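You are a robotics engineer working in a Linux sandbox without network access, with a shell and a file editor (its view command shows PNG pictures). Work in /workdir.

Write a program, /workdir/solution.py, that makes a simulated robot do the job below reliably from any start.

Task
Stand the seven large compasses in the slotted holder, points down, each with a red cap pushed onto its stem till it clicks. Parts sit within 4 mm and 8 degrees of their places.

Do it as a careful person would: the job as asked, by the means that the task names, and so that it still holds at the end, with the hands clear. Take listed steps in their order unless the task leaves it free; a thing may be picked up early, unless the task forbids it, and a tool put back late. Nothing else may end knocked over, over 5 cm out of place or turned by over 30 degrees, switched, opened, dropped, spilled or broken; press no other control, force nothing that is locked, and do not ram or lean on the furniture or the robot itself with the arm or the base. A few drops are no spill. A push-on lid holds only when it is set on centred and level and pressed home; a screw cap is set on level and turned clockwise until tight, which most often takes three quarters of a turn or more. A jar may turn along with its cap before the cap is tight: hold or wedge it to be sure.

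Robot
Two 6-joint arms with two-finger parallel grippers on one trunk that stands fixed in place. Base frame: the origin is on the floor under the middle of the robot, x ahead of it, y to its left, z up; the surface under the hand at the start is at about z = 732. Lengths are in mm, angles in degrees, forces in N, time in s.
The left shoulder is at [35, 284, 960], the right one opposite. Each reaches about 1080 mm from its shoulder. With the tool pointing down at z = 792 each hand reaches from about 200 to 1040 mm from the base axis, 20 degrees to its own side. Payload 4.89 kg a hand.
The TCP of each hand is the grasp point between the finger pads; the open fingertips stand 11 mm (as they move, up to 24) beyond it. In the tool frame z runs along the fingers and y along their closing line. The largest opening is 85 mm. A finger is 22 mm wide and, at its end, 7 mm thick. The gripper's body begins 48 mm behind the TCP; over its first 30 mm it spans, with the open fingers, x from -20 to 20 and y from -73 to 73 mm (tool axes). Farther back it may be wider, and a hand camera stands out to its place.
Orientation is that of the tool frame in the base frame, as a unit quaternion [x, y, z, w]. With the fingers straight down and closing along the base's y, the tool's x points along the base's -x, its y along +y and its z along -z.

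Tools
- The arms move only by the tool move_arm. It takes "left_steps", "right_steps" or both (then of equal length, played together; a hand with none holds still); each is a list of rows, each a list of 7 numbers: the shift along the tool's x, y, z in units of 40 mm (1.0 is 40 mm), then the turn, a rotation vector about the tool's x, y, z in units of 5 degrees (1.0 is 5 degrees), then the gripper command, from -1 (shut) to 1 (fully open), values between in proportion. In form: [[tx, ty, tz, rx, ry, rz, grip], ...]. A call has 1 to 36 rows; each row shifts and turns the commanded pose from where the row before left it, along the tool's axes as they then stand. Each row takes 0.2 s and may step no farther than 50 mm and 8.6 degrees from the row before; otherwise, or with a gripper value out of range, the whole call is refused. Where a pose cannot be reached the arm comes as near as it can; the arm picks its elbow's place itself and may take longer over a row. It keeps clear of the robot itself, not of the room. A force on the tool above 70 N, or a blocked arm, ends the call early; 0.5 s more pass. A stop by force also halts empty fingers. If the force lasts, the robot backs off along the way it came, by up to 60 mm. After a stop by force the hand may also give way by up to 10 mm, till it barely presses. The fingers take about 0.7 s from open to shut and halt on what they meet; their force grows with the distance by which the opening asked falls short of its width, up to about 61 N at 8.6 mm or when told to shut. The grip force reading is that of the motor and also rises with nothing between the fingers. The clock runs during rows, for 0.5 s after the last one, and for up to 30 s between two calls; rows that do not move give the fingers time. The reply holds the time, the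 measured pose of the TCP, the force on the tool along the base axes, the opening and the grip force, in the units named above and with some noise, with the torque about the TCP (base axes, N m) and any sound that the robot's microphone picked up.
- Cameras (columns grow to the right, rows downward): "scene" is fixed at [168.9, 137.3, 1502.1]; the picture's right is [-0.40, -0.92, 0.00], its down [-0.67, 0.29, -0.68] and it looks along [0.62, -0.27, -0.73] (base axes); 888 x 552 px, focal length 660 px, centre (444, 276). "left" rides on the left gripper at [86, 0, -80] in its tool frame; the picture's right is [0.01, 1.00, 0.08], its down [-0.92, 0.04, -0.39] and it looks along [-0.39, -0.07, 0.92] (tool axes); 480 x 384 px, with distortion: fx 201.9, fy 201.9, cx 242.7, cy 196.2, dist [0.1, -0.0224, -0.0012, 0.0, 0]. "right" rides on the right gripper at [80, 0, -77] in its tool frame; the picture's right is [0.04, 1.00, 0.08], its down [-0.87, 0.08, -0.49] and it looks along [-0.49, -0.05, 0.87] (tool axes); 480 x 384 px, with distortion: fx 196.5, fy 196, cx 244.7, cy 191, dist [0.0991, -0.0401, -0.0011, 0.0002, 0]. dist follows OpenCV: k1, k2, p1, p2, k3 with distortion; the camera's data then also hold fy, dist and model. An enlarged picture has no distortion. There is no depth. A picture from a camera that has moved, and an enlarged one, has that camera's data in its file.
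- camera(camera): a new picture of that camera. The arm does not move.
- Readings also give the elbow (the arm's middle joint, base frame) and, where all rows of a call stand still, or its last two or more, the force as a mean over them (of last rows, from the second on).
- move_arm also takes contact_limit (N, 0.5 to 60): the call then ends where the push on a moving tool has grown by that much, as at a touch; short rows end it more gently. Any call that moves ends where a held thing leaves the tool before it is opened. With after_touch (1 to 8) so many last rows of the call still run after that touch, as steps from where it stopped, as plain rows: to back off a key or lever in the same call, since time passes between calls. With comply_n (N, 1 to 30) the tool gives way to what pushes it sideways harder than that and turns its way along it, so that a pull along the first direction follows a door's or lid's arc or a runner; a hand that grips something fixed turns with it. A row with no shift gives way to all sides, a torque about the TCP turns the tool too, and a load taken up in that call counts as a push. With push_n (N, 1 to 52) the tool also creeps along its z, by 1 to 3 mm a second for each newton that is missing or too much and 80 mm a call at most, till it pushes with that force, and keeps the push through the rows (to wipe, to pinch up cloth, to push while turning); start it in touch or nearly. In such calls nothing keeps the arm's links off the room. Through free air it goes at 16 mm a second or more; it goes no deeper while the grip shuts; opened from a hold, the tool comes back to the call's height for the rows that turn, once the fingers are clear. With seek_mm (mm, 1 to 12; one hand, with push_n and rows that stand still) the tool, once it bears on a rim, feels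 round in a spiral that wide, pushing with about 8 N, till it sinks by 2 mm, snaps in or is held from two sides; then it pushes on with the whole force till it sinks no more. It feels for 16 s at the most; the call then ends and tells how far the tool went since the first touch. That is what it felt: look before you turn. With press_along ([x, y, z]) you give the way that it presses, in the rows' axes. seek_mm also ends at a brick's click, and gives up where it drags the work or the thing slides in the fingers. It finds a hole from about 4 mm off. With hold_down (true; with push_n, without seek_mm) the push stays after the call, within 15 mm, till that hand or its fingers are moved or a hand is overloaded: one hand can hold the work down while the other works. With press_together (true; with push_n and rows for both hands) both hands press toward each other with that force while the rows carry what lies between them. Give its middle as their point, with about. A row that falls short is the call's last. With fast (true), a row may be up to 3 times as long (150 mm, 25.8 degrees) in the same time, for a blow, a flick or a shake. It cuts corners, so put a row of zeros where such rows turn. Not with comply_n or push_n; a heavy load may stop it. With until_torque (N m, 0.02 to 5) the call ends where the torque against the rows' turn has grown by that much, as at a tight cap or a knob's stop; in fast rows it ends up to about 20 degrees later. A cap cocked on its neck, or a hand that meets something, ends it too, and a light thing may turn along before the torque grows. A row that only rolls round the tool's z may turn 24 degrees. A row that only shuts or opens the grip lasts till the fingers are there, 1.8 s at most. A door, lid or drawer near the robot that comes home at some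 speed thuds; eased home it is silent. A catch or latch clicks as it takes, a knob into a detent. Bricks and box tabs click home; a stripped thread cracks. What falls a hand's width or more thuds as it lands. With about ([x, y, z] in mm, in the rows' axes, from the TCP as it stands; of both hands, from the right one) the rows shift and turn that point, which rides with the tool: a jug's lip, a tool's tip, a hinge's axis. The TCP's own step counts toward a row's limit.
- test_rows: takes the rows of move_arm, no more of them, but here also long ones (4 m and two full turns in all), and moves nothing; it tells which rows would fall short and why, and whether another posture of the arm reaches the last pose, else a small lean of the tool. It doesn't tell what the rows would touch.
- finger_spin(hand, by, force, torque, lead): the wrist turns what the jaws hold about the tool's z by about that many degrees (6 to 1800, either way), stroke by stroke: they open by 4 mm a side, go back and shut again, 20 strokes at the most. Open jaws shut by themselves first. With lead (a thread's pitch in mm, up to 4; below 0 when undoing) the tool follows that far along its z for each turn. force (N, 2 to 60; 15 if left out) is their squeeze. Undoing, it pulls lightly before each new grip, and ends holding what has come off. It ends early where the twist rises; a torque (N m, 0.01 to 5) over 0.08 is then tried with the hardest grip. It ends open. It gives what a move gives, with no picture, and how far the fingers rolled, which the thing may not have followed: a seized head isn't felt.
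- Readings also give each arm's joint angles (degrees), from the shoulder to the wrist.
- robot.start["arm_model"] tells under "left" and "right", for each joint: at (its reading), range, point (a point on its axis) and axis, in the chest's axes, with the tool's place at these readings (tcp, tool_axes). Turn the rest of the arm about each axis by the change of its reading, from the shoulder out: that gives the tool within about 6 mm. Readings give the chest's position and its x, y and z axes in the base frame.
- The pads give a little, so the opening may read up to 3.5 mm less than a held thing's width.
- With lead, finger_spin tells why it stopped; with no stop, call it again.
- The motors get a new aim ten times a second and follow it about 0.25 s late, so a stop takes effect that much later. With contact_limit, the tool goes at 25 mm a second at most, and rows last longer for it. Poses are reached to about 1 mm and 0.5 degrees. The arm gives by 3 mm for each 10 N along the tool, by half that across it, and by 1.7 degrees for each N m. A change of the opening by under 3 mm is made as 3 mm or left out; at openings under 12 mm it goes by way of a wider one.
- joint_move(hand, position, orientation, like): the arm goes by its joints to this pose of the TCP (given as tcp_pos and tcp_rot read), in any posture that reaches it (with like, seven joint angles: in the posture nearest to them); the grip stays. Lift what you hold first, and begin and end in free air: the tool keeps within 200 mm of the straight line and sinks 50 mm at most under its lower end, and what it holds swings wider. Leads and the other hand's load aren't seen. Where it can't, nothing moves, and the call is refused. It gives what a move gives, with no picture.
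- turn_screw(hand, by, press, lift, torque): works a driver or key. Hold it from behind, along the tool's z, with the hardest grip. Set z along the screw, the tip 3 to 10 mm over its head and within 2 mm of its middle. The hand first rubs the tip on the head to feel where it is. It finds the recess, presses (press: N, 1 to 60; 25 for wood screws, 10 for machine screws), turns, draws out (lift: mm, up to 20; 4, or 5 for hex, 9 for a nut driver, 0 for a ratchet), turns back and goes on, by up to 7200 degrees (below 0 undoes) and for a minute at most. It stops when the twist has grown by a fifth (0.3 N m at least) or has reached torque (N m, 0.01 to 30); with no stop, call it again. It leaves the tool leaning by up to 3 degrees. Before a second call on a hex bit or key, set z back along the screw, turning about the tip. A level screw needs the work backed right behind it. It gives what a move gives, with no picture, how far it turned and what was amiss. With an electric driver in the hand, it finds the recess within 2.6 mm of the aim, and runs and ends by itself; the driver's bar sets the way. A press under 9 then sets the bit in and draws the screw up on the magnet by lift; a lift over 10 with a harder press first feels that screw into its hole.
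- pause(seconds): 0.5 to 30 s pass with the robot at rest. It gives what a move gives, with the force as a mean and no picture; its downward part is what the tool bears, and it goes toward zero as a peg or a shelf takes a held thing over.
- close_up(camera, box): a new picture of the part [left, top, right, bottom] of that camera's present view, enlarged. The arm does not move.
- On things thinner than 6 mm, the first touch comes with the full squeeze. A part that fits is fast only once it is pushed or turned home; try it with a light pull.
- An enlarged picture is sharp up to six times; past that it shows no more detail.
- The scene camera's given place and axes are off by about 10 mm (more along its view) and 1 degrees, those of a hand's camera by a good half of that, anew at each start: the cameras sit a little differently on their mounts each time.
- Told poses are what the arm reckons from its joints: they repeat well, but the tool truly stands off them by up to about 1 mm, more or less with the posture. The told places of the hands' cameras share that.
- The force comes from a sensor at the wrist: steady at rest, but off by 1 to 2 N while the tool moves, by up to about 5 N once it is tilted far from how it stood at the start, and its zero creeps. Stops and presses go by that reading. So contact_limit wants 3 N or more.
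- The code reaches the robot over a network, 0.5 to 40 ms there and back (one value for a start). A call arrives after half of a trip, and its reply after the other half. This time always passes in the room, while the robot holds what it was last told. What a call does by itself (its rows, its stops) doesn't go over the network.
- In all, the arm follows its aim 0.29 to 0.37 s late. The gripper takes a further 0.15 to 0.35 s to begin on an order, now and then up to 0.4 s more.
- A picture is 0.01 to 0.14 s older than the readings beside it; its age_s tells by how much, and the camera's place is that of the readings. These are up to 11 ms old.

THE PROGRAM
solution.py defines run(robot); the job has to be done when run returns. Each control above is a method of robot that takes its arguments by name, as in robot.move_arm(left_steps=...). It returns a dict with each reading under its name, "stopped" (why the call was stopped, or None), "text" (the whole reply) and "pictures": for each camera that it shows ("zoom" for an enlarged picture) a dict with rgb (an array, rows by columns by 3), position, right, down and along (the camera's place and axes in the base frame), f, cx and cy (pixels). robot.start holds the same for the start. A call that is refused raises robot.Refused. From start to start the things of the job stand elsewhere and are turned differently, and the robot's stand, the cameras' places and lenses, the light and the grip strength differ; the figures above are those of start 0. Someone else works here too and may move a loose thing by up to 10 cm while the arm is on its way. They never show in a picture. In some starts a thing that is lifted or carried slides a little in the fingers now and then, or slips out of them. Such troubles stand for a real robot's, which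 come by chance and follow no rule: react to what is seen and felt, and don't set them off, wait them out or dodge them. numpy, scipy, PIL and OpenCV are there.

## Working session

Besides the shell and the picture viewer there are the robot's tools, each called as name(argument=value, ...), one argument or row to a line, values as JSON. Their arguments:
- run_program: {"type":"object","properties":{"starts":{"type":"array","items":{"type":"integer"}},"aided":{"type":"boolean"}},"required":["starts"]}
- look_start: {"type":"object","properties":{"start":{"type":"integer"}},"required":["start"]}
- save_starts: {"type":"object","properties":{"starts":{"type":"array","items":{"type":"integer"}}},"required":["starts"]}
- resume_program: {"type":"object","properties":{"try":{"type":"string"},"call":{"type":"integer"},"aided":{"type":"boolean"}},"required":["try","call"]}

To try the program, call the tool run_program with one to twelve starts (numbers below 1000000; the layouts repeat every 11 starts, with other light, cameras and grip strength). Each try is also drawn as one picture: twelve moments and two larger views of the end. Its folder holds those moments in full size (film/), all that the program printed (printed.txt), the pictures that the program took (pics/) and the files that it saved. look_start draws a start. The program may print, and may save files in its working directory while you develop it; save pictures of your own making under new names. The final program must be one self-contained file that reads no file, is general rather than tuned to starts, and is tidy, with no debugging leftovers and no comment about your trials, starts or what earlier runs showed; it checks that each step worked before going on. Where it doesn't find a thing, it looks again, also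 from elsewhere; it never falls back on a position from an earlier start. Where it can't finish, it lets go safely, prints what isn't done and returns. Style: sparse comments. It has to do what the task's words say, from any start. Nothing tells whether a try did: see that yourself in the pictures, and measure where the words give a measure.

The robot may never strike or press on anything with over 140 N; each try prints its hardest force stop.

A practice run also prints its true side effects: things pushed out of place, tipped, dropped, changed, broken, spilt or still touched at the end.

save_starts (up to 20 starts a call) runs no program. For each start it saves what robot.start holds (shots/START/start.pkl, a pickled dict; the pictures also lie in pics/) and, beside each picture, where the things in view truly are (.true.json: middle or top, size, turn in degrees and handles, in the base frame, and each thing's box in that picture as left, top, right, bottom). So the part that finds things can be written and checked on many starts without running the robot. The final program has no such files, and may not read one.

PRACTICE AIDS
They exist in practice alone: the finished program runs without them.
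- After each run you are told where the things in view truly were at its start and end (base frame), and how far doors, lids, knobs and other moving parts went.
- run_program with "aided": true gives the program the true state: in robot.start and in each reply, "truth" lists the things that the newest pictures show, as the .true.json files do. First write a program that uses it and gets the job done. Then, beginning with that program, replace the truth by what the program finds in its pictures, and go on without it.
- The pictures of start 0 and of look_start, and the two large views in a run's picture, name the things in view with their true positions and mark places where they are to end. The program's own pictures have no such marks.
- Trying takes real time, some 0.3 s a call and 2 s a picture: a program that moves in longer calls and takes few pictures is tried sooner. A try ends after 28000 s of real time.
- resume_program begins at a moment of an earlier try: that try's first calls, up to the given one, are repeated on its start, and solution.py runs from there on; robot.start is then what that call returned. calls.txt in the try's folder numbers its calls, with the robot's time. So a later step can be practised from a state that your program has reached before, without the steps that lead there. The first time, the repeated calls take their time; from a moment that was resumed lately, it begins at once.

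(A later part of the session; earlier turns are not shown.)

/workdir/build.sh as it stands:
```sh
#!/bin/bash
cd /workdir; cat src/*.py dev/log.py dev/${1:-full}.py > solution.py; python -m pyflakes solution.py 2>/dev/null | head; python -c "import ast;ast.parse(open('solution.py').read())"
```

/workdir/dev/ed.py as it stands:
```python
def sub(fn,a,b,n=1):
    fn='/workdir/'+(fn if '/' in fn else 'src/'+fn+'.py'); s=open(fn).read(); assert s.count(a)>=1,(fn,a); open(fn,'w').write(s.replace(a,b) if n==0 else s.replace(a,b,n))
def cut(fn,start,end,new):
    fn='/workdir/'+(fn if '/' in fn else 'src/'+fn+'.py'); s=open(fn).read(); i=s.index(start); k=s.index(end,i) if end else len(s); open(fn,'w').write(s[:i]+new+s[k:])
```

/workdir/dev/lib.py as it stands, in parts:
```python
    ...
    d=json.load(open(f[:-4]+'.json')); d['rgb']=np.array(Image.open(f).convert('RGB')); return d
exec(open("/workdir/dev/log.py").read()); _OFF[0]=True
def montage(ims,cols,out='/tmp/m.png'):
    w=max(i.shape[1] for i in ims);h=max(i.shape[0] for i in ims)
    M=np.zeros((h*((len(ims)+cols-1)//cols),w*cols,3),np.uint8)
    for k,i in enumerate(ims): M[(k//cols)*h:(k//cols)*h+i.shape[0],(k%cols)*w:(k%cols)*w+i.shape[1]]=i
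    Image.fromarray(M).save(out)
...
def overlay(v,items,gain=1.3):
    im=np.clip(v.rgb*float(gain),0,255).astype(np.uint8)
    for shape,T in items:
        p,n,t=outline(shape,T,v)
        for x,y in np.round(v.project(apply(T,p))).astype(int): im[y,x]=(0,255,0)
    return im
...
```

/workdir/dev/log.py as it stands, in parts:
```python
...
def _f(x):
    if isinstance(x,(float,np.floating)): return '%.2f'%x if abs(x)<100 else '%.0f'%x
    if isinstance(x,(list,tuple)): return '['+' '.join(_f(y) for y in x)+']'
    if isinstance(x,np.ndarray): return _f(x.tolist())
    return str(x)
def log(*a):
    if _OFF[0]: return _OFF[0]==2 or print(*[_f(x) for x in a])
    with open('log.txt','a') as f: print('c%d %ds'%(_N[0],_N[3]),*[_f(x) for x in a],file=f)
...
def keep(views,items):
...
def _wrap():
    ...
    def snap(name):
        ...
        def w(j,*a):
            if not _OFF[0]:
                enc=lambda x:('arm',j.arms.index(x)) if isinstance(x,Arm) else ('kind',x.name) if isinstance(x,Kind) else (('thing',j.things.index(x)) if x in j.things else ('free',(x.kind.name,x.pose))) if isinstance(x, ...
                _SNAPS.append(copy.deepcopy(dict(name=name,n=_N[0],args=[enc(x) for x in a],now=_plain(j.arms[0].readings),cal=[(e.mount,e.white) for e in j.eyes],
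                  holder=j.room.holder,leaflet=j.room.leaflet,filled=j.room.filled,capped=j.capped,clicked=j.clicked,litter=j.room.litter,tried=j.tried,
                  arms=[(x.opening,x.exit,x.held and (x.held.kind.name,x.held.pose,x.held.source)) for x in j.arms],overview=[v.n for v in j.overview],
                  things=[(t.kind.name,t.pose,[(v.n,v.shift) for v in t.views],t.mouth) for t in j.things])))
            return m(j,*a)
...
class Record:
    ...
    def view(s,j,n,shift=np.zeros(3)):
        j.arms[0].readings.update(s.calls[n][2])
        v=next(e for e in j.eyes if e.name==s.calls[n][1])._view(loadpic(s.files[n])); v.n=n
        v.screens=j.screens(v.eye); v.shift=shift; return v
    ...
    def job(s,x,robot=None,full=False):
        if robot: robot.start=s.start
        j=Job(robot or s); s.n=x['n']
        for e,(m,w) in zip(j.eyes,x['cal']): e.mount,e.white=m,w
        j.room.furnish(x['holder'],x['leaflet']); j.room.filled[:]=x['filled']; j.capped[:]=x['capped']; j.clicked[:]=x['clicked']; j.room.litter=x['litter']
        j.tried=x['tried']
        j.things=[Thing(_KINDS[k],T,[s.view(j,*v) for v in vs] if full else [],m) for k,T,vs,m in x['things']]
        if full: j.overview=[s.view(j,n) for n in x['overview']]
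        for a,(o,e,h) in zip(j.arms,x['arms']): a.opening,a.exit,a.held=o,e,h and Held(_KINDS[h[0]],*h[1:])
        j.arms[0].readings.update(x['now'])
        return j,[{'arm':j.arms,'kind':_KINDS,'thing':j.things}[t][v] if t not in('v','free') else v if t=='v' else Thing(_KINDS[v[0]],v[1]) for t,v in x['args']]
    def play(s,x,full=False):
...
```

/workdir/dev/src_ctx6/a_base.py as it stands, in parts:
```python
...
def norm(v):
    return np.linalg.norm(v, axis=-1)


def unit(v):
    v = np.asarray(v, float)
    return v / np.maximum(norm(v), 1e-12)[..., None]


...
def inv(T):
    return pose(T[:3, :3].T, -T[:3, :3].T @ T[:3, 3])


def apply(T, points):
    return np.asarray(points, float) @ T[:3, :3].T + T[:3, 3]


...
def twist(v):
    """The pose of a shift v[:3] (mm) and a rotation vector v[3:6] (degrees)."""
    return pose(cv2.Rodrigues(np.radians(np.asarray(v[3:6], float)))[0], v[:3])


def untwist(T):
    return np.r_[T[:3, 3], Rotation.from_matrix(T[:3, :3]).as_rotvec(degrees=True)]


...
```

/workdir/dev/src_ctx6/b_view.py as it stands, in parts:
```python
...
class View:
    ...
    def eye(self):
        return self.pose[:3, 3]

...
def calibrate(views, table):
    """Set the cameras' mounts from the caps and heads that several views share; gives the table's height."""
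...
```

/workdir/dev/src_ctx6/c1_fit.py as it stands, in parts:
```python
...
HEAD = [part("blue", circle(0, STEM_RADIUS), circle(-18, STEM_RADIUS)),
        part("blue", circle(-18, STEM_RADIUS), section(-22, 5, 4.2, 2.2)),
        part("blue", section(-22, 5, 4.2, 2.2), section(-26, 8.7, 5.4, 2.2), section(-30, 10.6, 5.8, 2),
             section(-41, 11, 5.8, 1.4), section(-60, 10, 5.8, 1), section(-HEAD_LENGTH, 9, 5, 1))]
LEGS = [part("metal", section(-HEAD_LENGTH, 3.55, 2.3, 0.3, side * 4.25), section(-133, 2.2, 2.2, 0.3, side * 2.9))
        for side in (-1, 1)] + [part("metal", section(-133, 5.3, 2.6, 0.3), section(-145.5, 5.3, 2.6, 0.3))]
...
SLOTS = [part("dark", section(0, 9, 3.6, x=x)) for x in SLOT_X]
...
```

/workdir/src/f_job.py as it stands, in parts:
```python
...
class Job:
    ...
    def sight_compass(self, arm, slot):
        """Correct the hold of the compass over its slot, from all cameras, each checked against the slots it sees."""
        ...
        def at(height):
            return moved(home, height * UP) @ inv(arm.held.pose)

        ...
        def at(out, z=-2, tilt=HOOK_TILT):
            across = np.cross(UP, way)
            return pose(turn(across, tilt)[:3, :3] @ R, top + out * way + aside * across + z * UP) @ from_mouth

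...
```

```bash
cd /workdir && python - <<'E'
s=open('dev/log.py').read()
s=s.replace("if isinstance(x,Thing) else ('v',x)","if isinstance(x,Thing) else ('views',[v.n for v in x]) if isinstance(x,list) else ('v',x)")
s=s.replace("if t not in('v','free') else v if t=='v' else","if t not in('v','free','views') else v if t=='v' else [s.view(j,n) for n in v] if t=='views' else")
open('dev/log.py','w').write(s)
E
tail -n 24 runs/033_start20002/log.txt | head -0; for s in 20002 123458 777779 29; do echo == $s; grep -B12 -A4 SETBACK runs/033_start$s/log.txt | grep -v "  cap \[" | cut -c1-165; done
```

```text
== 20002
c94 151s PLAN [855 -160 759] right [12 0 None] 5.18 8.79 slot 0
c99 158s   settle compass [857 -200 759] [0.09 -1.00 -0.00] [0.88 1.00]
c101 164s take compass right [12 0 None] 15 depth 8.00 8.04 False [-0.30 -0.10 0.70] [-0.52 -0.11 0.02]
c102 165s   width 4.80 [-0.30 -0.20 0.80]
c104 167s   held [r] [0.92] [0.99] [-0.87 -0.27 0.28 1.91 0.12 0.13]
c106 176s bring 16.92 16.92 131 38 [-232 34.56 61.56] [0.02 -0.98 -0.21]
c109 176s   held [s l r] [0.58 0.41 0.83] [0.75 0.78 0.99] [0.45 -0.62 -0.33 -0.15 -0.02 -9.93]
c109 176s   off [0.49 -0.01] [0.38 -0.86 -0.93 0.34 -0.03 -4.89]
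c112 177s   held [l r] [0.42 0.84] [0.81 0.96] [-1.85 -0.20 0.48 -0.02 0.03 -7.03]
c112 177s   off [-1.60 -1.26] [-1.99 0.07 0.81 -0.52 -0.17 -3.52]
c115 179s   held [l r] [0.44 0.84] [0.70 0.97] [0.05 -1.83 0.08 0.30 0.08 -8.22]
c115 179s   off [0.01 -1.49] [-0.05 -2.29 -0.18 0.32 -0.01 -4.10]
c115 179s SETBACK the place can't be reached with this hold [run w work w fit_one w stand correct]
c121 204s put down [330 -144 746] -1.20 False
c126 209s   settle compass [350 -179 746] [0.48 -0.88 0.01] [1.00 0.99]
c134 224s Traceback (most recent call last):
  File "solution.py", line 2240, in run
== 123458
c145 222s   off [-3.25 -0.99] [-2.43 -0.77 0.22 -0.09 0.32 -2.71]
c149 224s   held [s l r] [0.71 0.85 0.87] [0.83 0.96 0.97] [-0.24 0.22 0.03 -0.13 0.02 -2.56]
c149 224s   off [0.72 -0.81] [0.50 0.02 -0.41 -0.33 -0.09 -1.35]
c152 237s   down -0.12 [-1.10 0.50 -0.60]
c157 240s   inspect 1 [s r l] [0.78 0.93 0.92] [0.59 0.87 0.74] [0.45 0.15 0.14 -0.25 0.78 -4.37] true -0.72
c157 240s MOVE [940 -239 749] right [0 0 180] 0.80 10.80 slot 2
c161 252s   settle compass [942 -278 750] [0.07 -1.00 -0.00] [0.94 0.97]
c163 257s take compass right [0 0 180] 16 depth 8.00 8.35 False [-0.50 -0.20 0.70] [0.29 0.38 0.33]
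c164 258s   width 4.80 [-0.60 -0.40 0.60]
c166 261s   held [s] [0.78] [0.55] [0.05 0.30 0.42 -2.49 0.67 8.49]
c166 261s   held [s] [0.79] [0.54] [-0.23 0.65 0.59 -4.30 -1.08 8.64]
c166 261s SETBACK the compass in the fingers does not show clearly [run w work w fit_one take w glance find_held]
c171 279s put down [895 -9.74 739] 0.05 False
c176 285s   settle compass [861 -30.77 736] [-0.86 -0.51 0.04] [0.95 0.98]
c184 299s Traceback (most recent call last):
  File "solution.py", line 2240, in run
== 777779
c439 748s   inspect 2 [s r l] [0.78 0.91 0.60] [0.51 0.90 0.28] [-0.02 -0.55 0.52 -0.61 -0.28 -4.42] true -6.10
c439 748s PLAN [699 -122 739] right [25 0 None] 3.30 3.99 slot 0
c446 766s   settle cap [699 -122 739] [-0.65 0.76 -0.00] [0.99 0.93 1.00]
c448 771s take cap right [25 0 None] 20 depth 4.00 2.12 True [0.00 -0.80 1.00] [-0.48 -0.45 -0.00]
c449 773s   width 9.20 [0.10 -0.60 0.50]
c452 788s bring 2.79 2.79 126 137 [97.30 219 -0.90] [0.89 -0.19 -0.42]
c455 788s   stem [s r l] [0.76 0.78 0.81] [-0.26 0.76 -0.32] [[-0.39 0.13 0.38] [0.07 -0.99 0.09] [-0.95 -0.44 0.51]]
c455 788s   held [s r l] [0.79 0.79 0.70] [1.00 0.69 1.00] [-0.22 2.16 -0.36 -1.32 0.00 -0.00]
c455 788s   off [-2.14 -0.54 -0.69] 1.40
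c461 799s   drag [-0.00 -1.00 -0.00] 0 -12.50 [-0.07 8.50 -1.36] [-0.90 -10.60 2.90]
c462 800s    TEXT [stopped in row 6 (right hand): the held thing left the tool; the commanded pose is now the measured one]
c462 800s SETBACK the thing left the fingers [run w work w fit_one w cap_on hook checked]
c473 821s Traceback (most recent call last):
  File "solution.py", line 2240, in run
    try: job.run()
         ~~~~~~~^^
== 29
c102 165s   held [s l r] [0.43 0.73 0.88] [0.26 0.91 0.98] [-0.12 0.44 -0.16 0.06 0.00 -1.12]
c102 165s   off [0.37 -0.08] [-0.01 0.51 -0.20 -0.23 -0.15 -0.79]
c105 176s   down 5.95 [-1.50 -1.00 0.70]
c109 181s   held [s l r] [0.42 0.73 0.88] [0.28 0.93 0.98] [0.19 -0.29 0.24 0.21 -0.04 -1.78]
c109 181s   off [-0.38 -1.20] [-0.25 -1.37 0.75 0.07 0.05 -0.85]
c112 193s   down 1.57 [-3.20 -0.90 0.00]
c117 196s   inspect 1 [s r l] [0.29 0.91 0.83] [0.00 0.89 0.67] [-0.50 2.18 -1.16 -0.45 0.33 2.18] true -0.51
c117 196s PLAN [850 -206 772] right [20 9 None] 4.58 7.89 slot 4
c122 204s   settle compass [841 -243 774] [-0.28 -0.96 -0.02] [0.95]
c124 209s take compass right [20 9 None] 15 depth 8.00 7.37 False [0.50 1.70 0.90] [0.00 -0.00 0.00]
c125 211s   width 0.00 [0.20 1.50 0.70]
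c126 213s SETBACK the fingers missed the compass [run w work w fit_one take]
c137 236s Traceback (most recent call last):
  File "solution.py", line 2240, in run
    try: job.run()
         ~~~~~~~^^
```

```bash
cd /workdir && ./build.sh; grep -n "settle compass\|stock compass" runs/033_start29/log.txt | head -16 | cut -c1-200; cat dev/lib.py | head -60; cat > /tmp/t.py <<'E'
exec(open('/workdir/dev/lib.py').read())
R=Record('033_start20002')
x=R.at(106,'sight_compass'); j,a=R.job(x)
g=Job.find_held
def fh(s,arm,views,*k):
    T=g(s,arm,views,*k); keep(views,[(HEAD+LEGS,T)]); return T
Job.find_held=fh
j.sight_compass(*a)
E
python /tmp/t.py; ls -t /tmp/k0*.jpg | head -1
```

```text
5:c32 55s   settle compass [769 -213 754] [-0.54 -0.84 0.01] [0.83 0.98]
6:c34 55s   settle compass [864 -253 755] [-0.34 -0.94 0.05] [0.83 0.95]
7:c34 55s   settle compass [864 -252 755] [-0.34 -0.94 0.05] [0.82 0.96]
8:c37 55s   settle compass [907 -259 752] [-0.28 -0.96 -0.02] [0.30 0.41 0.56]
9:c37 55s   settle compass [907 -260 752] [-0.28 -0.96 -0.02] [0.36 0.43 0.43]
10:c37 55s   settle compass [909 -251 732] [-0.21 -0.85 -0.49] [0.35 0.83 0.33]
11:c37 55s   settle compass [909 -252 734] [-0.24 -0.87 -0.43] [0.32 0.78 0.30]
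12:c39 55s   settle compass [982 -292 760] [-0.42 -0.91 0.00] [0.05 0.11]
13:c39 55s   settle compass [981 -292 762] [-0.45 -0.89 0.09] [0.07 0.13]
14:c39 55s   settle compass [987 -293 752] [-0.27 -0.94 -0.21] [0.12 0.09]
15:c39 55s   settle compass [987 -293 752] [-0.29 -0.94 -0.19] [0.13 0.12]
16:c41 55s   settle compass [949 -272 759] [-0.27 -0.96 -0.00] [0.07 0.12]
17:c41 55s   settle compass [948 -272 757] [-0.29 -0.95 -0.04] [0.07 0.12]
18:c41 55s   settle compass [951 -272 749] [-0.22 -0.95 -0.21] [0.09 0.10]
19:c41 55s   settle compass [951 -273 750] [-0.23 -0.95 -0.19] [0.10 0.10]
20:c43 55s   settle compass [816 -214 751] [-0.55 -0.84 0.00] [0.30 0.99]
import glob,json,os,sys,time,pickle
from PIL import Image
for f in sorted(glob.glob('/workdir/src/*.py')): exec(compile(open(f).read(),f,'exec'))
np.set_printoptions(precision=2,suppress=True,linewidth=170)
def loadpic(f):
    d=json.load(open(f[:-4]+'.json')); d['rgb']=np.array(Image.open(f).convert('RGB')); return d
exec(open("/workdir/dev/log.py").read()); _OFF[0]=True
def montage(ims,cols,out='/tmp/m.png'):
    w=max(i.shape[1] for i in ims);h=max(i.shape[0] for i in ims)
    M=np.zeros((h*((len(ims)+cols-1)//cols),w*cols,3),np.uint8)
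    for k,i in enumerate(ims): M[(k//cols)*h:(k//cols)*h+i.shape[0],(k%cols)*w:(k%cols)*w+i.shape[1]]=i
    Image.fromarray(M).save(out)
def ortho(v,o,a,b,ra,rb,s,g=5,gain=1):
    A,B=np.meshgrid(np.arange(ra[0],ra[1],1/s),np.arange(rb[0],rb[1],1/s))
    im=np.clip(sample(v.rgb,v.project(o+A[...,None]*a+B[...,None]*b))*float(gain),0,255).astype(np.uint8)
    for x in range(int(np.ceil(ra[0]/g))*g,int(ra[1]),g):
        for y in range(int(np.ceil(rb[0]/g))*g,int(rb[1]),g):
            cv2.drawMarker(im,(int(round((x-ra[0])*s)),int(round((y-rb[0])*s))),(255,0,255) if y else (255,255,0),cv2.MARKER_CROSS,4)
        if x%(2*g)==0: cv2.putText(im,str(x),(int((x-ra[0])*s)-8,10),0,0.35,(255,255,0))
    return im
def cams_of(tag):
    ms,table,H=pickle.load(open(f'/workdir/dev/cal{tag}.pkl','rb')); cs=[]
    for n,(m,w) in zip(('left','right','scene'),ms):
        c=Camera(n);c.mount=m;c.white=w;cs.append(c)
    return (*cs,table,H)
def tri(obs):
    A=np.zeros((3,3));b=np.zeros(3)
    for v,uv in obs:
        d=v.rays(uv);M=np.eye(3)-np.outer(d,d);A+=M;b+=M@v.eye
    return np.linalg.solve(A,b)
def overlay(v,items,gain=1.3):
    im=np.clip(v.rgb*float(gain),0,255).astype(np.uint8)
    for shape,T in items:
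        p,n,t=outline(shape,T,v)
        for x,y in np.round(v.project(apply(T,p))).astype(int): im[y,x]=(0,255,0)
    return im
def cal_of(fn):
    ms,H=pickle.load(open(fn,'rb'))[:2]; cs={}
    for n,(m,w) in zip(('scene','right','left'),ms):
        c=Camera(n);c.mount=m;c.white=w;cs[n]=c
    return cs,H
def bracket_of(shot,name):
    st=pickle.load(open(f'/workdir/shots/{shot}/start.pkl','rb'))
    return inv(pose(Rotation.from_quat(st[name+'_tcp_rot']).as_matrix(),st[name+'_tcp_pos']))@View(Camera(name),st['pictures'][name]).told
def bearings(run,n=11):
    fn=f'/tmp/bear_{run}.pkl'
    cs={k:Camera(k) for k in('scene','left','right')}
    fs=[f for f in sorted(glob.glob(f'/workdir/runs/{run}/pics/*.png')) if 'zoom' not in f and '/000_' not in f][:n]
    views=[View(cs[f[:-4].split('_')[-1]],loadpic(f)) for f in fs]
    for c in cs.values(): balance(c,[v for v in views if v.camera is c],732)
    table,tracks=calibrate(views,732); H=find_holder(views,table)[1]
    front=np.mean([t[0][2] for _,t in tracks],0)-H[:3,3]; H=H@turn(UP,180*(front@H[:3,1]<0))
    return views,table,H
def pics_at(run,call,n=3):
    """picture files of the last n picture calls up to that call number"""
    L=[l.split() for l in open(f'/workdir/runs/{run}/calls.txt') if l[0].isdigit() or l.strip()[0].isdigit()]
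    idx=[int(l[0]) for l in L if l[-1] in('camera','close_up')]
    fs=sorted([f for f in glob.glob(f'/workdir/runs/{run}/pics/*.png') if '/000_' not in f],key=lambda f:int(os.path.basename(f).split('_')[0]))
    return [f for i,f in zip(idx,fs) if i<=call][-n:]
  held [s l r] [0.58 0.41 0.83] [0.75 0.78 0.99] [0.45 -0.62 -0.33 -0.15 -0.02 -9.93]
/tmp/k0109.jpg
```

View /tmp/k0109.jpg

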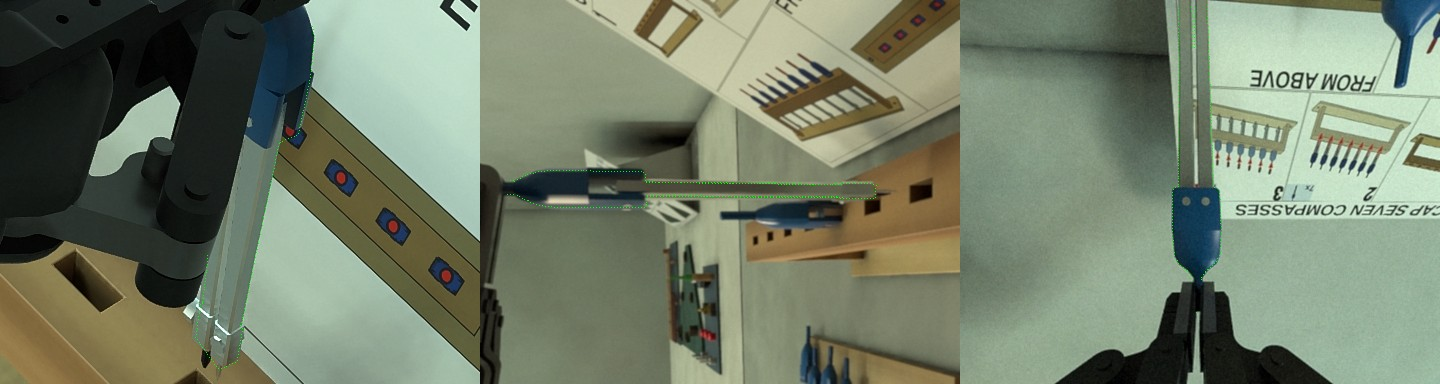

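```bash
cd /workdir && head -4 runs/033_start29/log.txt | cut -c1-330;  head -3 runs/032_start29/log.txt | cut -c1-330; grep stock runs/03[23]_start29/log.txt | cut -c1-200; grep -h "holder fit" runs/03[123]_*/log.txt | sed 's/.*fit//' | cut -c1-150; sed -n 135,312p src/b_view.py
```

```text
c24 41s cal 733 12 0.15 [[6.28 3.28 -2.02 -0.15 0.82 -0.95] [0.51 5.24 -9.44 0.29 -0.08 -0.32] [3.46 1.34 -0.28 0.29 0.29 0.44]]
c24 41s leaflet 2.00 [[-230 -200 0] [234 0 335]] [0.00 -80.00 0.00 30.00 -0.52 -1.95]
c30 55s holder fit [0.25 0.23 1.00 1.00] [[0.58 1.94 -2.34] [-1.72 2.21 -0.19] [0.36 -2.13 1.41] [0.78 -1.97 1.10]]
c30 55s holder [785 -358 840] [1.00 0.06 -0.00] 108
c24 41s cal 733 12 0.15 [[6.30 3.39 -2.25 -0.11 0.79 -1.06] [-0.02 5.54 -9.75 0.35 -0.05 -0.27] [4.61 2.29 -0.08 0.40 0.17 0.43]]
c24 41s leaflet 1.80 [[-234 -200 0] [234 0 335]] [0.00 -80.00 0.00 30.00 -0.52 -1.95]
c30 55s holder fit [0.10 0.23 1.00 1.00] [[0.38 0.76 -1.01] [-1.33 2.51 -0.77] [0.08 -1.77 0.80] [0.87 -1.45 0.95]]
runs/032_start29/log.txt:c63 55s stock compass [[790 -180 753] [877 -216 752] [838 -181 750] [1014 -257 784] [850 -207 772]]
runs/032_start29/log.txt:c83 55s stock cap []
runs/033_start29/log.txt:c67 55s stock compass [[791 -180 753] [878 -215 753] [838 -181 751] [1014 -256 784] [902 -200 765] [850 -206 772] [771 -168 783]]
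runs/033_start29/log.txt:c83 55s stock cap []
 [0.99 0.99 1.00 1.00] [[0.22 0.16 0.35] [0.20 0.06 0.21] [-0.03 -0.23 -0.28] [-0.42 -0.02 -0.29]]
 [1.00 0.99 1.00 1.00] [[-0.13 -0.30 0.50] [-0.20 -0.07 0.85] [-0.23 0.31 -0.76] [0.59 0.08 -0.60]]
 [1.00 1.00 1.00 1.00] [[0.23 -0.46 -0.46] [0.23 -0.14 0.21] [0.03 0.35 -0.02] [-0.49 0.23 0.24]]
 [1.00 1.00 1.00 1.00] [[-0.66 -0.11 0.10] [-0.87 -0.29 -0.07] [0.57 -0.22 0.35] [0.96 0.60 -0.40]]
 [0.99 0.99 1.00 1.00] [[-0.19 -0.04 -0.28] [-0.45 0.19 0.53] [0.22 -0.14 -0.03] [0.40 -0.02 -0.22]]
 [1.00 1.00 1.00 1.00] [[0.06 0.01 -0.22] [0.05 -0.03 -0.20] [-0.12 -0.07 0.23] [-0.01 0.08 0.22]]
 [0.99 0.99 1.00 1.00] [[-0.13 -0.17 -0.15] [-0.34 0.07 0.70] [0.29 -0.20 -0.37] [0.16 0.29 -0.18]]
 [0.99 0.99 1.00 1.00] [[0.15 -0.18 -0.29] [0.07 -0.25 -0.20] [-0.04 -0.51 -0.29] [-0.17 0.94 0.79]]
 [1.00 1.00 1.00 0.99] [[-0.55 -0.81 -0.12] [-0.58 -0.81 0.00] [0.26 0.30 0.30] [0.83 1.33 -0.20]]
 [1.00 1.00 1.00 1.00] [[-0.37 -0.68 -0.16] [-0.36 -0.28 0.76] [0.44 0.20 -0.33] [0.29 0.76 -0.28]]
 [0.97 0.97 1.00 1.00] [[-0.87 -0.06 -0.00] [-0.92 -0.14 0.17] [0.70 -0.30 -0.06] [1.11 0.47 -0.12]]
 [0.10 0.23 1.00 1.00] [[0.38 0.76 -1.01] [-1.33 2.51 -0.77] [0.08 -1.77 0.80] [0.87 -1.45 0.95]]
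 [1.00 1.00 1.00 1.00] [[-0.08 -0.19 -0.12] [0.13 -0.28 -0.23] [-0.13 1.08 0.51] [0.09 -0.59 -0.15]]
 [1.00 1.00 1.00 1.00] [[-0.25 -0.47 -0.02] [-0.24 -0.53 -0.03] [0.65 0.35 0.08] [-0.14 0.65 -0.07]]
 [1.00 1.00 0.99 0.99] [[-0.56 -0.92 0.18] [-0.44 -0.85 0.34] [-0.41 0.63 -0.39] [1.43 1.12 -0.15]]
 [0.99 0.98 1.00 1.00] [[-0.00 -0.07 0.27] [0.09 -0.09 0.24] [-0.16 0.28 -0.32] [0.10 -0.13 -0.18]]
 [1.00 0.99 1.00 1.00] [[-0.19 0.28 0.46] [-0.19 0.42 0.90] [0.11 -0.13 -0.78] [0.27 -0.57 -0.57]]
 [0.25 0.23 1.00 1.00] [[0.58 1.94 -2.34] [-1.72 2.21 -0.19] [0.36 -2.13 1.41] [0.78 -1.97 1.10]]
 [1.00 1.00 1.00 1.00] [[0.03 0.17 -0.26] [0.28 0.08 -0.39] [-0.07 0.64 0.19] [-0.23 -0.88 0.47]]
 [1.00 1.00 1.00 1.00] [[-0.30 -0.70 -0.33] [-0.22 -0.54 0.21] [0.27 0.35 0.06] [0.26 0.88 0.07]]
 [1.00 1.00 1.00 1.00] [[0.30 -0.29 -0.46] [0.11 -0.21 0.09] [-0.11 -0.80 -0.22] [-0.29 1.30 0.58]]
 [1.00 1.00 1.00 1.00] [[-0.56 -0.13 -0.77] [-0.91 -0.21 -0.80] [0.69 -0.18 0.81] [0.79 0.52 0.73]]
    grid = level_grid(table, 15).reshape(-1, 3)
    colours = np.vstack([sample(v.rgb, v.project(grid[v.sees(grid)])) for v in views if v.sees(grid).any()]) + 1.0
    colours = colours[colours.sum(1) > 0.7 * np.median(colours.sum(1))]
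    camera.white = np.median(colours / colours.mean(1, keepdims=True), 0)


# ---------------------------------------------------------------- calibration

def match_spots(views, table, slack, gate):
    """Group the spots of all views into tracks: (tone, [(view, pixel, place on its level), ...])."""
    seen = []
    for view in views:
        spots = [(tone, uv, view.on_level(uv, table + z)) for tone, z in LEVEL.items()
                 for uv in view.spots(tone, table + z)]
        seen.append((view, [s for s in spots if in_work_area(s[2])]))
    tracks = []
    for view, spots in seen:
        pairs = []
        if spots and tracks:
            places = np.array([np.median([p for _, _, p in t], 0) for _, t in tracks])
            weight = np.array([min(len(t), 3) for _, t in tracks])
            gaps = places[None] - np.array([s[2] for s in spots])[:, None]
            gaps[np.array([[s[0] != tone for tone, _ in tracks] for s in spots])] = 1e4
            shift = max([np.zeros(3), *gaps[norm(gaps) < slack]], key=lambda s: (
                weight * np.exp(-(norm(gaps - s) / gate) ** 2)).max(1).sum() - norm(s) / 40)
            spots = [(tone, uv, p + shift) for tone, uv, p in spots]
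            d = norm(gaps - shift)
            pairs = [(i, j) for i, j in enumerate(d.argmin(1)) if d[i, j] < gate and d[:, j].argmin() == i]
        for i, (tone, uv, p) in enumerate(spots):
            if i in dict(pairs):
                tracks[dict(pairs)[i]][1].append((view, uv, p))
            else:
                tracks.append((tone, [(view, uv, p)]))
    return [t for t in tracks if len(t[1]) >= 3]


def adjust(tracks, table):
    """Bundle adjustment of the cameras' mounts and the tracked points; gives the points and their misfit (mm)."""
    views = list(dict.fromkeys(v for _, t in tracks for v, _, _ in t))
    cameras = list(dict.fromkeys(v.camera for v in views))
    points = np.array([np.median([v.on_level(uv, p[2]) for v, uv, p in t], 0) for _, t in tracks])
    noise = np.array([1.2 if tone == "blue" else 0.4 for tone, _ in tracks])
    levels, data = points[:, 2].copy(), []
    for view in views:
        index, pixels = zip(*[(j, uv) for j, (_, t) in enumerate(tracks) for v, uv, _ in t if v is view])
        data.append((view, cameras.index(view.camera), np.array(index), view.rays(pixels) @ view.pose[:3, :3]))
    spread = np.array([np.repeat([6, 0.6], 3) * (2 if c.name == "scene" else 1) for c in cameras])

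    def misses(x):
        mounts, p = x[:spread.size].reshape(-1, 6), x[spread.size:].reshape(-1, 3)
        return np.vstack([np.cross(apply(inv(v.told @ twist(mounts[c])), p[j]), rays) for v, c, j, rays in data])

    index = np.concatenate([d[2] for d in data])
    x = np.r_[np.ravel([untwist(c.mount) for c in cameras]), points.ravel()]
    for tolerance in (30, 8, 4, 2.5, 2.5):
        weight = 1 / noise[index] / np.hypot(1, norm(misses(x)) / noise[index] / tolerance) ** 2
        x = least_squares(lambda x: np.r_[(misses(x) * weight[:, None]).ravel(), x[:spread.size] / spread.ravel(),
                                          (x[spread.size + 2::3] - levels) / 40], x, method="lm", xtol=1e-4).x
    for camera, mount in zip(cameras, x[:spread.size].reshape(-1, 6)):
        camera.mount = twist(mount)
    misfit = norm(misses(x))
    return x[spread.size:].reshape(-1, 3), np.array([np.median(misfit[index == j]) for j in range(len(tracks))])


def calibrate(views, table):
    """Set the cameras' mounts from the caps and heads that several views share; gives the table's height."""
    for slack, gate in ((40, 12), (15, 9), (0, 7)):
        tracks = match_spots(views, table, slack, gate)
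        if len(tracks) < 4:
            return None, []
        points, misfit = adjust(tracks, table)
        under = points[:, 2] - [LEVEL[tone] for tone, _ in tracks]
        good = (misfit < 3) & (abs(under - table) < 30)
        if good.sum() < 4:
            return None, []
        table = np.median(under[good])
    return table, [t for t, ok in zip(tracks, good) if ok]


def slot_map(view, z):
    """How much each pixel looks like a small dark opening in wood."""
    size = int(max(5, 13 * view.f[0] / max(view.eye[2] - z, 100))) | 1
    disc = cv2.getStructuringElement(cv2.MORPH_ELLIPSE, (size, size))
    dark = cv2.morphologyEx(view.tones["light"], cv2.MORPH_BLACKHAT, disc)
    wood = cv2.blur((view.tones["wood"] > 0.07).astype(np.float32), (size, size))
    return np.minimum(dark, 0.5) * np.clip(4 * wood - 2.6, 0, 1)


def find_holder(views, table):
    """Rough pose of the row of slots, and how clearly it shows."""
    best = (0, None)
    steps = np.arange(2 * COUNT - 1) / 2 - (COUNT - 1) / 2
    maps = [slot_map(v, table + HOLDER_HEIGHT) for v in views]

    def evidence(points):
        return sum(sample(m, v.project(points)) * v.sees(points) for v, m in zip(views, maps)) / len(views)

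    for z in table + HOLDER_HEIGHT + np.array([0, -4, 4, -8, 8]):
        grid = level_grid(z, 3)
        image = cv2.GaussianBlur(evidence(grid), (0, 0), 1.5)
        peak = (image == ndimage.maximum_filter(image, 7)) & (image > 0.01)
        peaks = grid[peak][np.argsort(-image[peak])[:120]]
        i, j = np.nonzero(np.triu(abs(norm(peaks[:, None] - peaks) / (COUNT - 1) / PITCH - 1) < 0.06))
        for a, b in zip(peaks[i], peaks[j]):
            along = (b - a) / (COUNT - 1)
            line = (a + b) / 2 + steps[:, None] * along
            across = np.cross(UP, unit(along))
            e = evidence(line[:, None, None] + np.outer([0, -10, 10], across)[:, None] + np.outer([-6, 0, 6], unit(along))).mean(-1)
            score = np.sort(e[::2, 0] - e[::2, 1:].max(1))[:4].mean() - e[1::2, 0].mean()
            if score > best[0]:
                best = (score, frame((a + b) / 2, UP, along))
    return best


def find_leaflet(views, holder):
    """A box round the leaflet, which leans back behind the holder: the plane on which the views' marks coincide."""
    step, lean = 4.0, turn(EX, LEAFLET_LEAN)
    u, d, h = np.arange(-480, 481, step), np.arange(0, 220, step), np.arange(20, 280, step)
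    foot = holder @ pose(p=[0, 0, -HOLDER_HEIGHT])
    grid = apply(foot, u[:, None, None, None] * EX - d[:, None, None] * EY + h[:, None] * lean[:3, 2])
    total, squares, count = np.zeros((3, *grid.shape[:-1]))
    for view in views:
        size, light, seen = min(view.scale(grid.mean((0, 1, 2))), 2), view.tones["light"], view.sees(grid)
        marks = np.tanh(12 * (cv2.GaussianBlur(light, (0, 0), 2 * size) - cv2.GaussianBlur(light, (0, 0), 5 * size)))
        values = sample(marks, view.project(grid)) * seen
        total, squares, count = total + values, squares + values ** 2, count + seen
    agreement = ((total ** 2 - squares) / np.maximum(count * (count - 1), 6)).mean(-1)
    best = (1.0, (foot @ pose(p=[0, -42, 0]) @ lean, (-450, -200, 0), (450, 0, 350)))
    for yaw, back in itertools.product(np.arange(-14, 14.1, 0.5), np.arange(20, 200, 2)):
        line = ndimage.map_coordinates(agreement, [np.arange(len(u)), (back - u * np.tan(np.radians(yaw))) / step], order=1)
        run = np.cumsum(line - 0.035)
        end = np.argmax(run - np.minimum.accumulate(run))
        begin = np.argmin(run[:end + 1])
        if run[end] - run[begin] > best[0]:
            spare = max(18, LEAFLET_WIDTH - (u[end] - u[begin]))
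            T = foot @ pose(p=[0, 4 - back, 0]) @ turn(UP, yaw) @ lean
            best = (run[end] - run[begin], (T, (u[begin] - spare, -200, 0), (u[end] + spare, 0, 335)))
    log("leaflet", best[0], best[1][1:], untwist(inv(foot) @ best[1][0]))
    return best[1]


def agreed_spots(views, tone, room):
    """Points just over the table at which most of the views that see them show that tone, the likeliest first."""
    heights, radius, step = ((5, 11, 19), 11, 3) if tone == "red" else ((7, 19, 32, 48), 22, 5)
    masks = [v.mask(tone, room.table) for v in views]
    grid = np.array([level_grid(room.table + z, step) for z in heights])
    shape, grid = grid.shape[:-1], grid.reshape(-1, *grid.shape[2:])
    votes = np.array([sample(m, v.project(grid)) * v.sees(grid) for v, m in zip(views, masks)]).reshape(len(views), -1)
    grid = grid.reshape(-1, 3)
    likely = np.flatnonzero(votes.sum(0) > 1.3)
    shown = np.array([v.sees(grid[likely]) & ~v.hidden(grid[likely]) for v in views])
    agreement = np.zeros(len(grid))
    count = (votes[:, likely] * shown).sum(0)
    agreement[likely] = (count > 1.3) * count / (shown.sum(0) + 0.5)
    agreement = ndimage.gaussian_filter(agreement.reshape(shape), (0, 0.25 * radius / step, 0.25 * radius / step)).ravel()
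    spots = []
    for i in likely[np.argsort(-agreement[likely])]:
        if agreement[i] > 0.42 and all(norm(flat(grid[i] - s)) > radius for s in spots):
            spots.append(grid[i])
    return spots[:20]


def bare_spots(views, room, things):
    """Points of the table, and how far the bare table reaches round each: up to where most views show an edge or wood."""
    step = 5
    grid = level_grid(room.table, step)
    points, votes = grid.reshape(-1, 3), 0
    for view in views:
        wood, light = (sample(view.tones[k], view.project(grid)) for k in ("wood", "light"))
        bare = (ndimage.gaussian_gradient_magnitude(light, 1) < 0.025) & (wood < 0.06)
        votes = votes + (view.sees(points) & ~view.hidden(points)) * np.where(bare, 1, -1).ravel()
    free = (votes > 0) & (apply(inv(room.holder), points)[:, 1] > 30)
    for thing in things:
        free &= cdist(flat(points), flat(np.linspace(*thing.ends, 9))).min(1) > 14
    clear = ndimage.distance_transform_edt(np.pad(free.reshape(grid.shape[:2]), 1))[1:-1, 1:-1] * step
    labels, _ = ndimage.label(clear > 10)
    near = labels[(labels > 0) & (norm(grid - room.holder[:3, 3]) < 450)]
    return np.dstack([grid, clear * (labels == np.bincount(near, minlength=1).argmax())])
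```

```bash
cd /workdir && cat > /tmp/t.py <<'E'
exec(open('/workdir/dev/lib.py').read())
R=Record('033_start29')
x=R.snaps[0]; j,a=R.job(x)
print([(n,c[1][0]) for n,c in R.calls.items() if n<34])
ns=[n for n,c in R.calls.items() if 22<n<=30 and c[1]=='scene']
ims=[]
for n in ns:
    v=R.view(j,n); v.screens=[]; print(n,v.f,v.centre,v.told[:3].ravel())
    ims.append(overlay(v,[(SLOTS,j.room.holder)]))
v=R.view(j,[n for n,c in R.calls.items() if n>68 and c[1]=='scene'][0]); ims.append(v.rgb)
montage(ims,2)
E
python /tmp/t.py; sed -n 40,75p runs/033_start29/log.txt | grep cap | head -12
```

```text
[(5, 'r'), (7, 'r'), (9, 'r'), (11, 'r'), (13, 'r'), (15, 'l'), (17, 'l'), (19, 'l'), (21, 'l'), (23, 'l'), (24, 's'), (25, 's'), (26, 's'), (28, 'r'), (30, 'r'), (31, 's'), (32, 'l'), (33, 's')]
24 [624.7 624.7] [443.5 275.5] [  -0.41    0.57   -0.71 1388.6     0.91    0.26   -0.32  125.7     0.     -0.78   -0.62 1446.7 ]
25 [3748.4 3748.4] [1103.5  473.5] [  -0.41    0.57   -0.71 1388.6     0.91    0.26   -0.32  125.7     0.     -0.78   -0.62 1446.7 ]
26 [3748.4 3748.4] [1469.5   65.5] [  -0.41    0.57   -0.71 1388.6     0.91    0.26   -0.32  125.7     0.     -0.78   -0.62 1446.7 ]
c69 55s   settle cap [619 -117 738] [-0.97 0.23 0.00] [0.00 1.00]
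c69 55s   settle cap [619 -116 738] [-0.96 0.27 0.06] [0.00 1.00]
c69 55s   settle cap [619 -116 738] [0.89 0.15 0.42] [0.00 0.91]
c69 55s   settle cap [619 -117 738] [0.88 0.16 0.45] [0.00 0.91]
c71 55s   settle cap [713 -57.78 738] [0.93 0.37 -0.00] [0.00 0.97]
c71 55s   settle cap [713 -57.67 738] [0.96 0.27 -0.10] [0.00 0.97]
c71 55s   settle cap [713 -57.63 738] [0.58 0.70 0.42] [0.00 0.95]
c71 55s   settle cap [713 -57.59 738] [0.53 0.72 0.45] [0.00 0.95]
c73 55s   settle cap [445 -130 738] [-0.32 0.95 0.00] [0.00 0.96]
c73 55s   settle cap [445 -130 739] [-0.32 0.94 0.05] [0.00 0.98]
c73 55s   settle cap [444 -127 739] [-0.25 0.87 0.42] [0.00 0.81]
c73 55s   settle cap [445 -128 739] [-0.28 0.91 0.32] [0.00 0.82]
```

View /tmp/m.png

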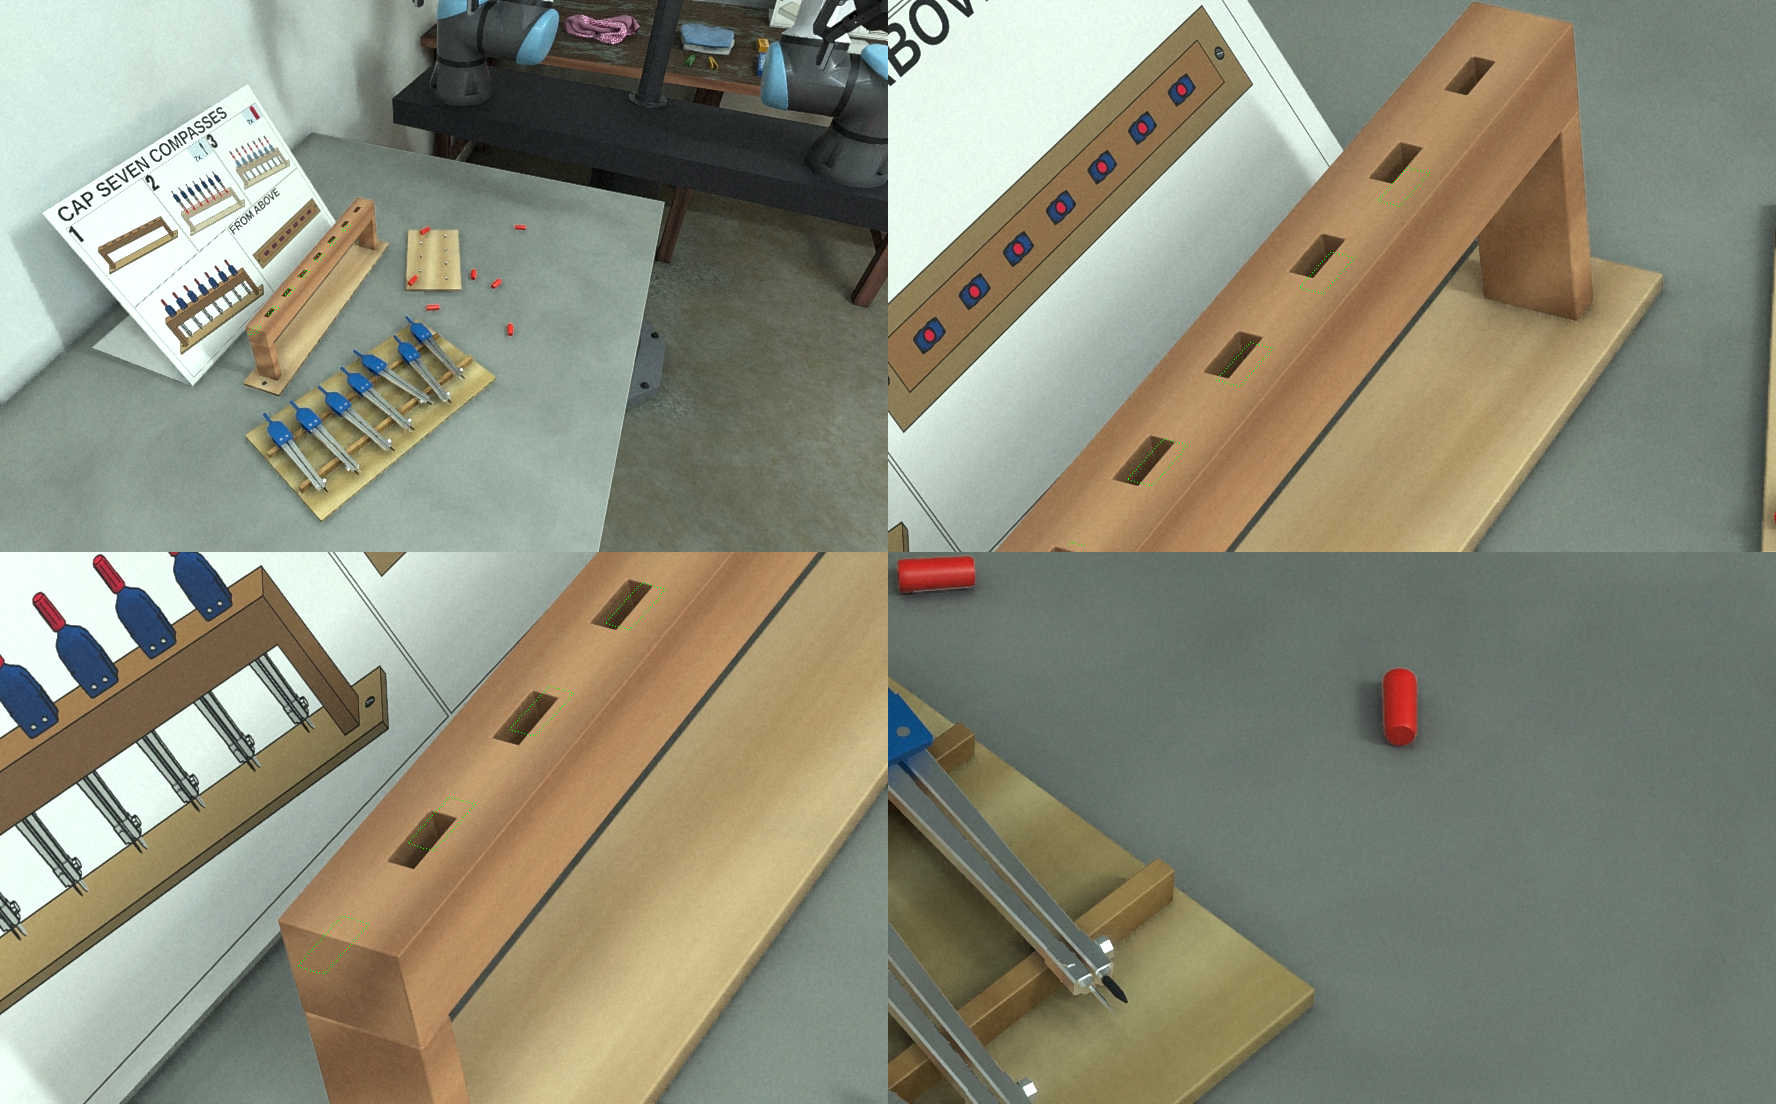

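```bash
cd /workdir && cat > dev/caltest.py <<'E'
exec(open('/workdir/dev/lib.py').read())
_OFF[0]=2
rng=np.random.default_rng(int(sys.argv[1])); N=int(sys.argv[2]); K=float(sys.argv[3])
for run in sys.argv[4:]:
    R=Record(run); j,a=R.job(R.snaps[0],full=True); views=j.overview
    if 'start29' in run: j.scene.mount=np.eye(4); calibrate(views,732); print('29:',untwist(j.scene.mount))
    good={v:v.pose for v in views}; out=[]; t0=time.time()
    probe=np.array([j.room.holder[:3,3],apply(j.room.holder,[100,200,-100]),apply(j.room.holder,[-150,150,-100])])
    for k in range(N):
        for e in j.eyes:
            err=twist(rng.normal(0,K*np.array([10,10,15,1,1,1])*(1 if e is j.scene else 0.55))); e.mount=np.eye(4)
            for v in views:
                if v.camera is e: v.told=good[v]@err
        table,tr=calibrate(views,732)
        errs=[max(norm(np.cross(apply(inv(v.pose),probe),unit(apply(inv(good[v]),probe)))).max() for v in views if v.camera is e) for e in j.eyes]
        out.append('.' if table and max(errs)<4 else ' %s%s '%(len(tr),_f([int(e) for e in errs])))
    print(run,''.join(out),round(time.time()-t0))
E
grep -h " cal " runs/03[0-3]_*/log.txt | sed 's/.*cal//' | sort -u | python -c "
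import sys,re,numpy as np
M=np.array([[float(x) for x in re.findall(r'-?[\d.]+',l)[3:]] for l in sys.stdin]); np.set_printoptions(precision=1,suppress=True,linewidth=200); print(len(M)); print(M.std(0)); print(abs(M).max(0))"
(python dev/caltest.py 0 16 1 033_start{29,30,36,1001} & python dev/caltest.py 1 16 1 033_start{5006,20002,123458,777779}; wait)
```

```text
29
[ 5.   4.3 10.4  0.5  0.5  0.5  2.9  3.5  7.   0.3  0.3  0.2  4.   2.9  4.5  0.5  0.3  0.3]
[ 9.6  9.4 24.7  1.2  1.2  1.2  7.8  7.  18.2  0.6  0.6  0.7 10.3  8.6 10.4  1.   0.8  0.5]
033_start5006 . 12[0 1 42] ........ 15[61 0 0]  15[45 0 0] ... 15[63 0 0]  47
033_start20002 ................ 40
033_start123458 ....... 13[60 0 0] ........ 39
033_start777779 . 14[43 0 0] .... 14[38 0 0] ......... 42
29: [ 6.28  3.28 -2.02 -0.15  0.82 -0.95]
033_start29 .. 12[60 0 0] . 12[5 0 0]  14[40 0 0]  14[40 0 0]  14[40 0 0]  12[5 0 0]  12[9 0 0] . 14[40 0 0]  12[53 0 0]  12[73 0 0]  12[57 0 0]  14[40 0 0]  45
033_start30  14[41 0 0] ... 14[60 0 0]  14[41 0 0] .... 14[42 0 0] ..... 42
033_start36 . 13[50 0 0] .............. 42
033_start1001 .. 15[47 0 0] ....... 15[44 0 0] ..... 48
```

```bash
cd /workdir && python - <<'E'
exec(open('dev/ed.py').read())
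sub('b_view',"for slack, gate in ((40, 12), (15, 9), (0, 7)):","for slack, gate in ((120, 14), (120, 11), (15, 9), (0, 7)):")
sub('b_view',"- norm(s) / 40)","- norm(s) / 50)")
E
(python dev/caltest.py 0 16 1 033_start{29,30,36,1001} & python dev/caltest.py 1 16 1 033_start{5006,20002,123458,777779}; wait)
```

```text
033_start5006 ................ 56
033_start20002 ................ 50
033_start123458 ................ 51
033_start777779 ................ 58
29: [-3.21 -0.13 -4.16 -2.21  0.36 -0.45]
033_start29 ................ 52
033_start30 ................ 55
033_start36 ................ 56
033_start1001 ................ 59
```

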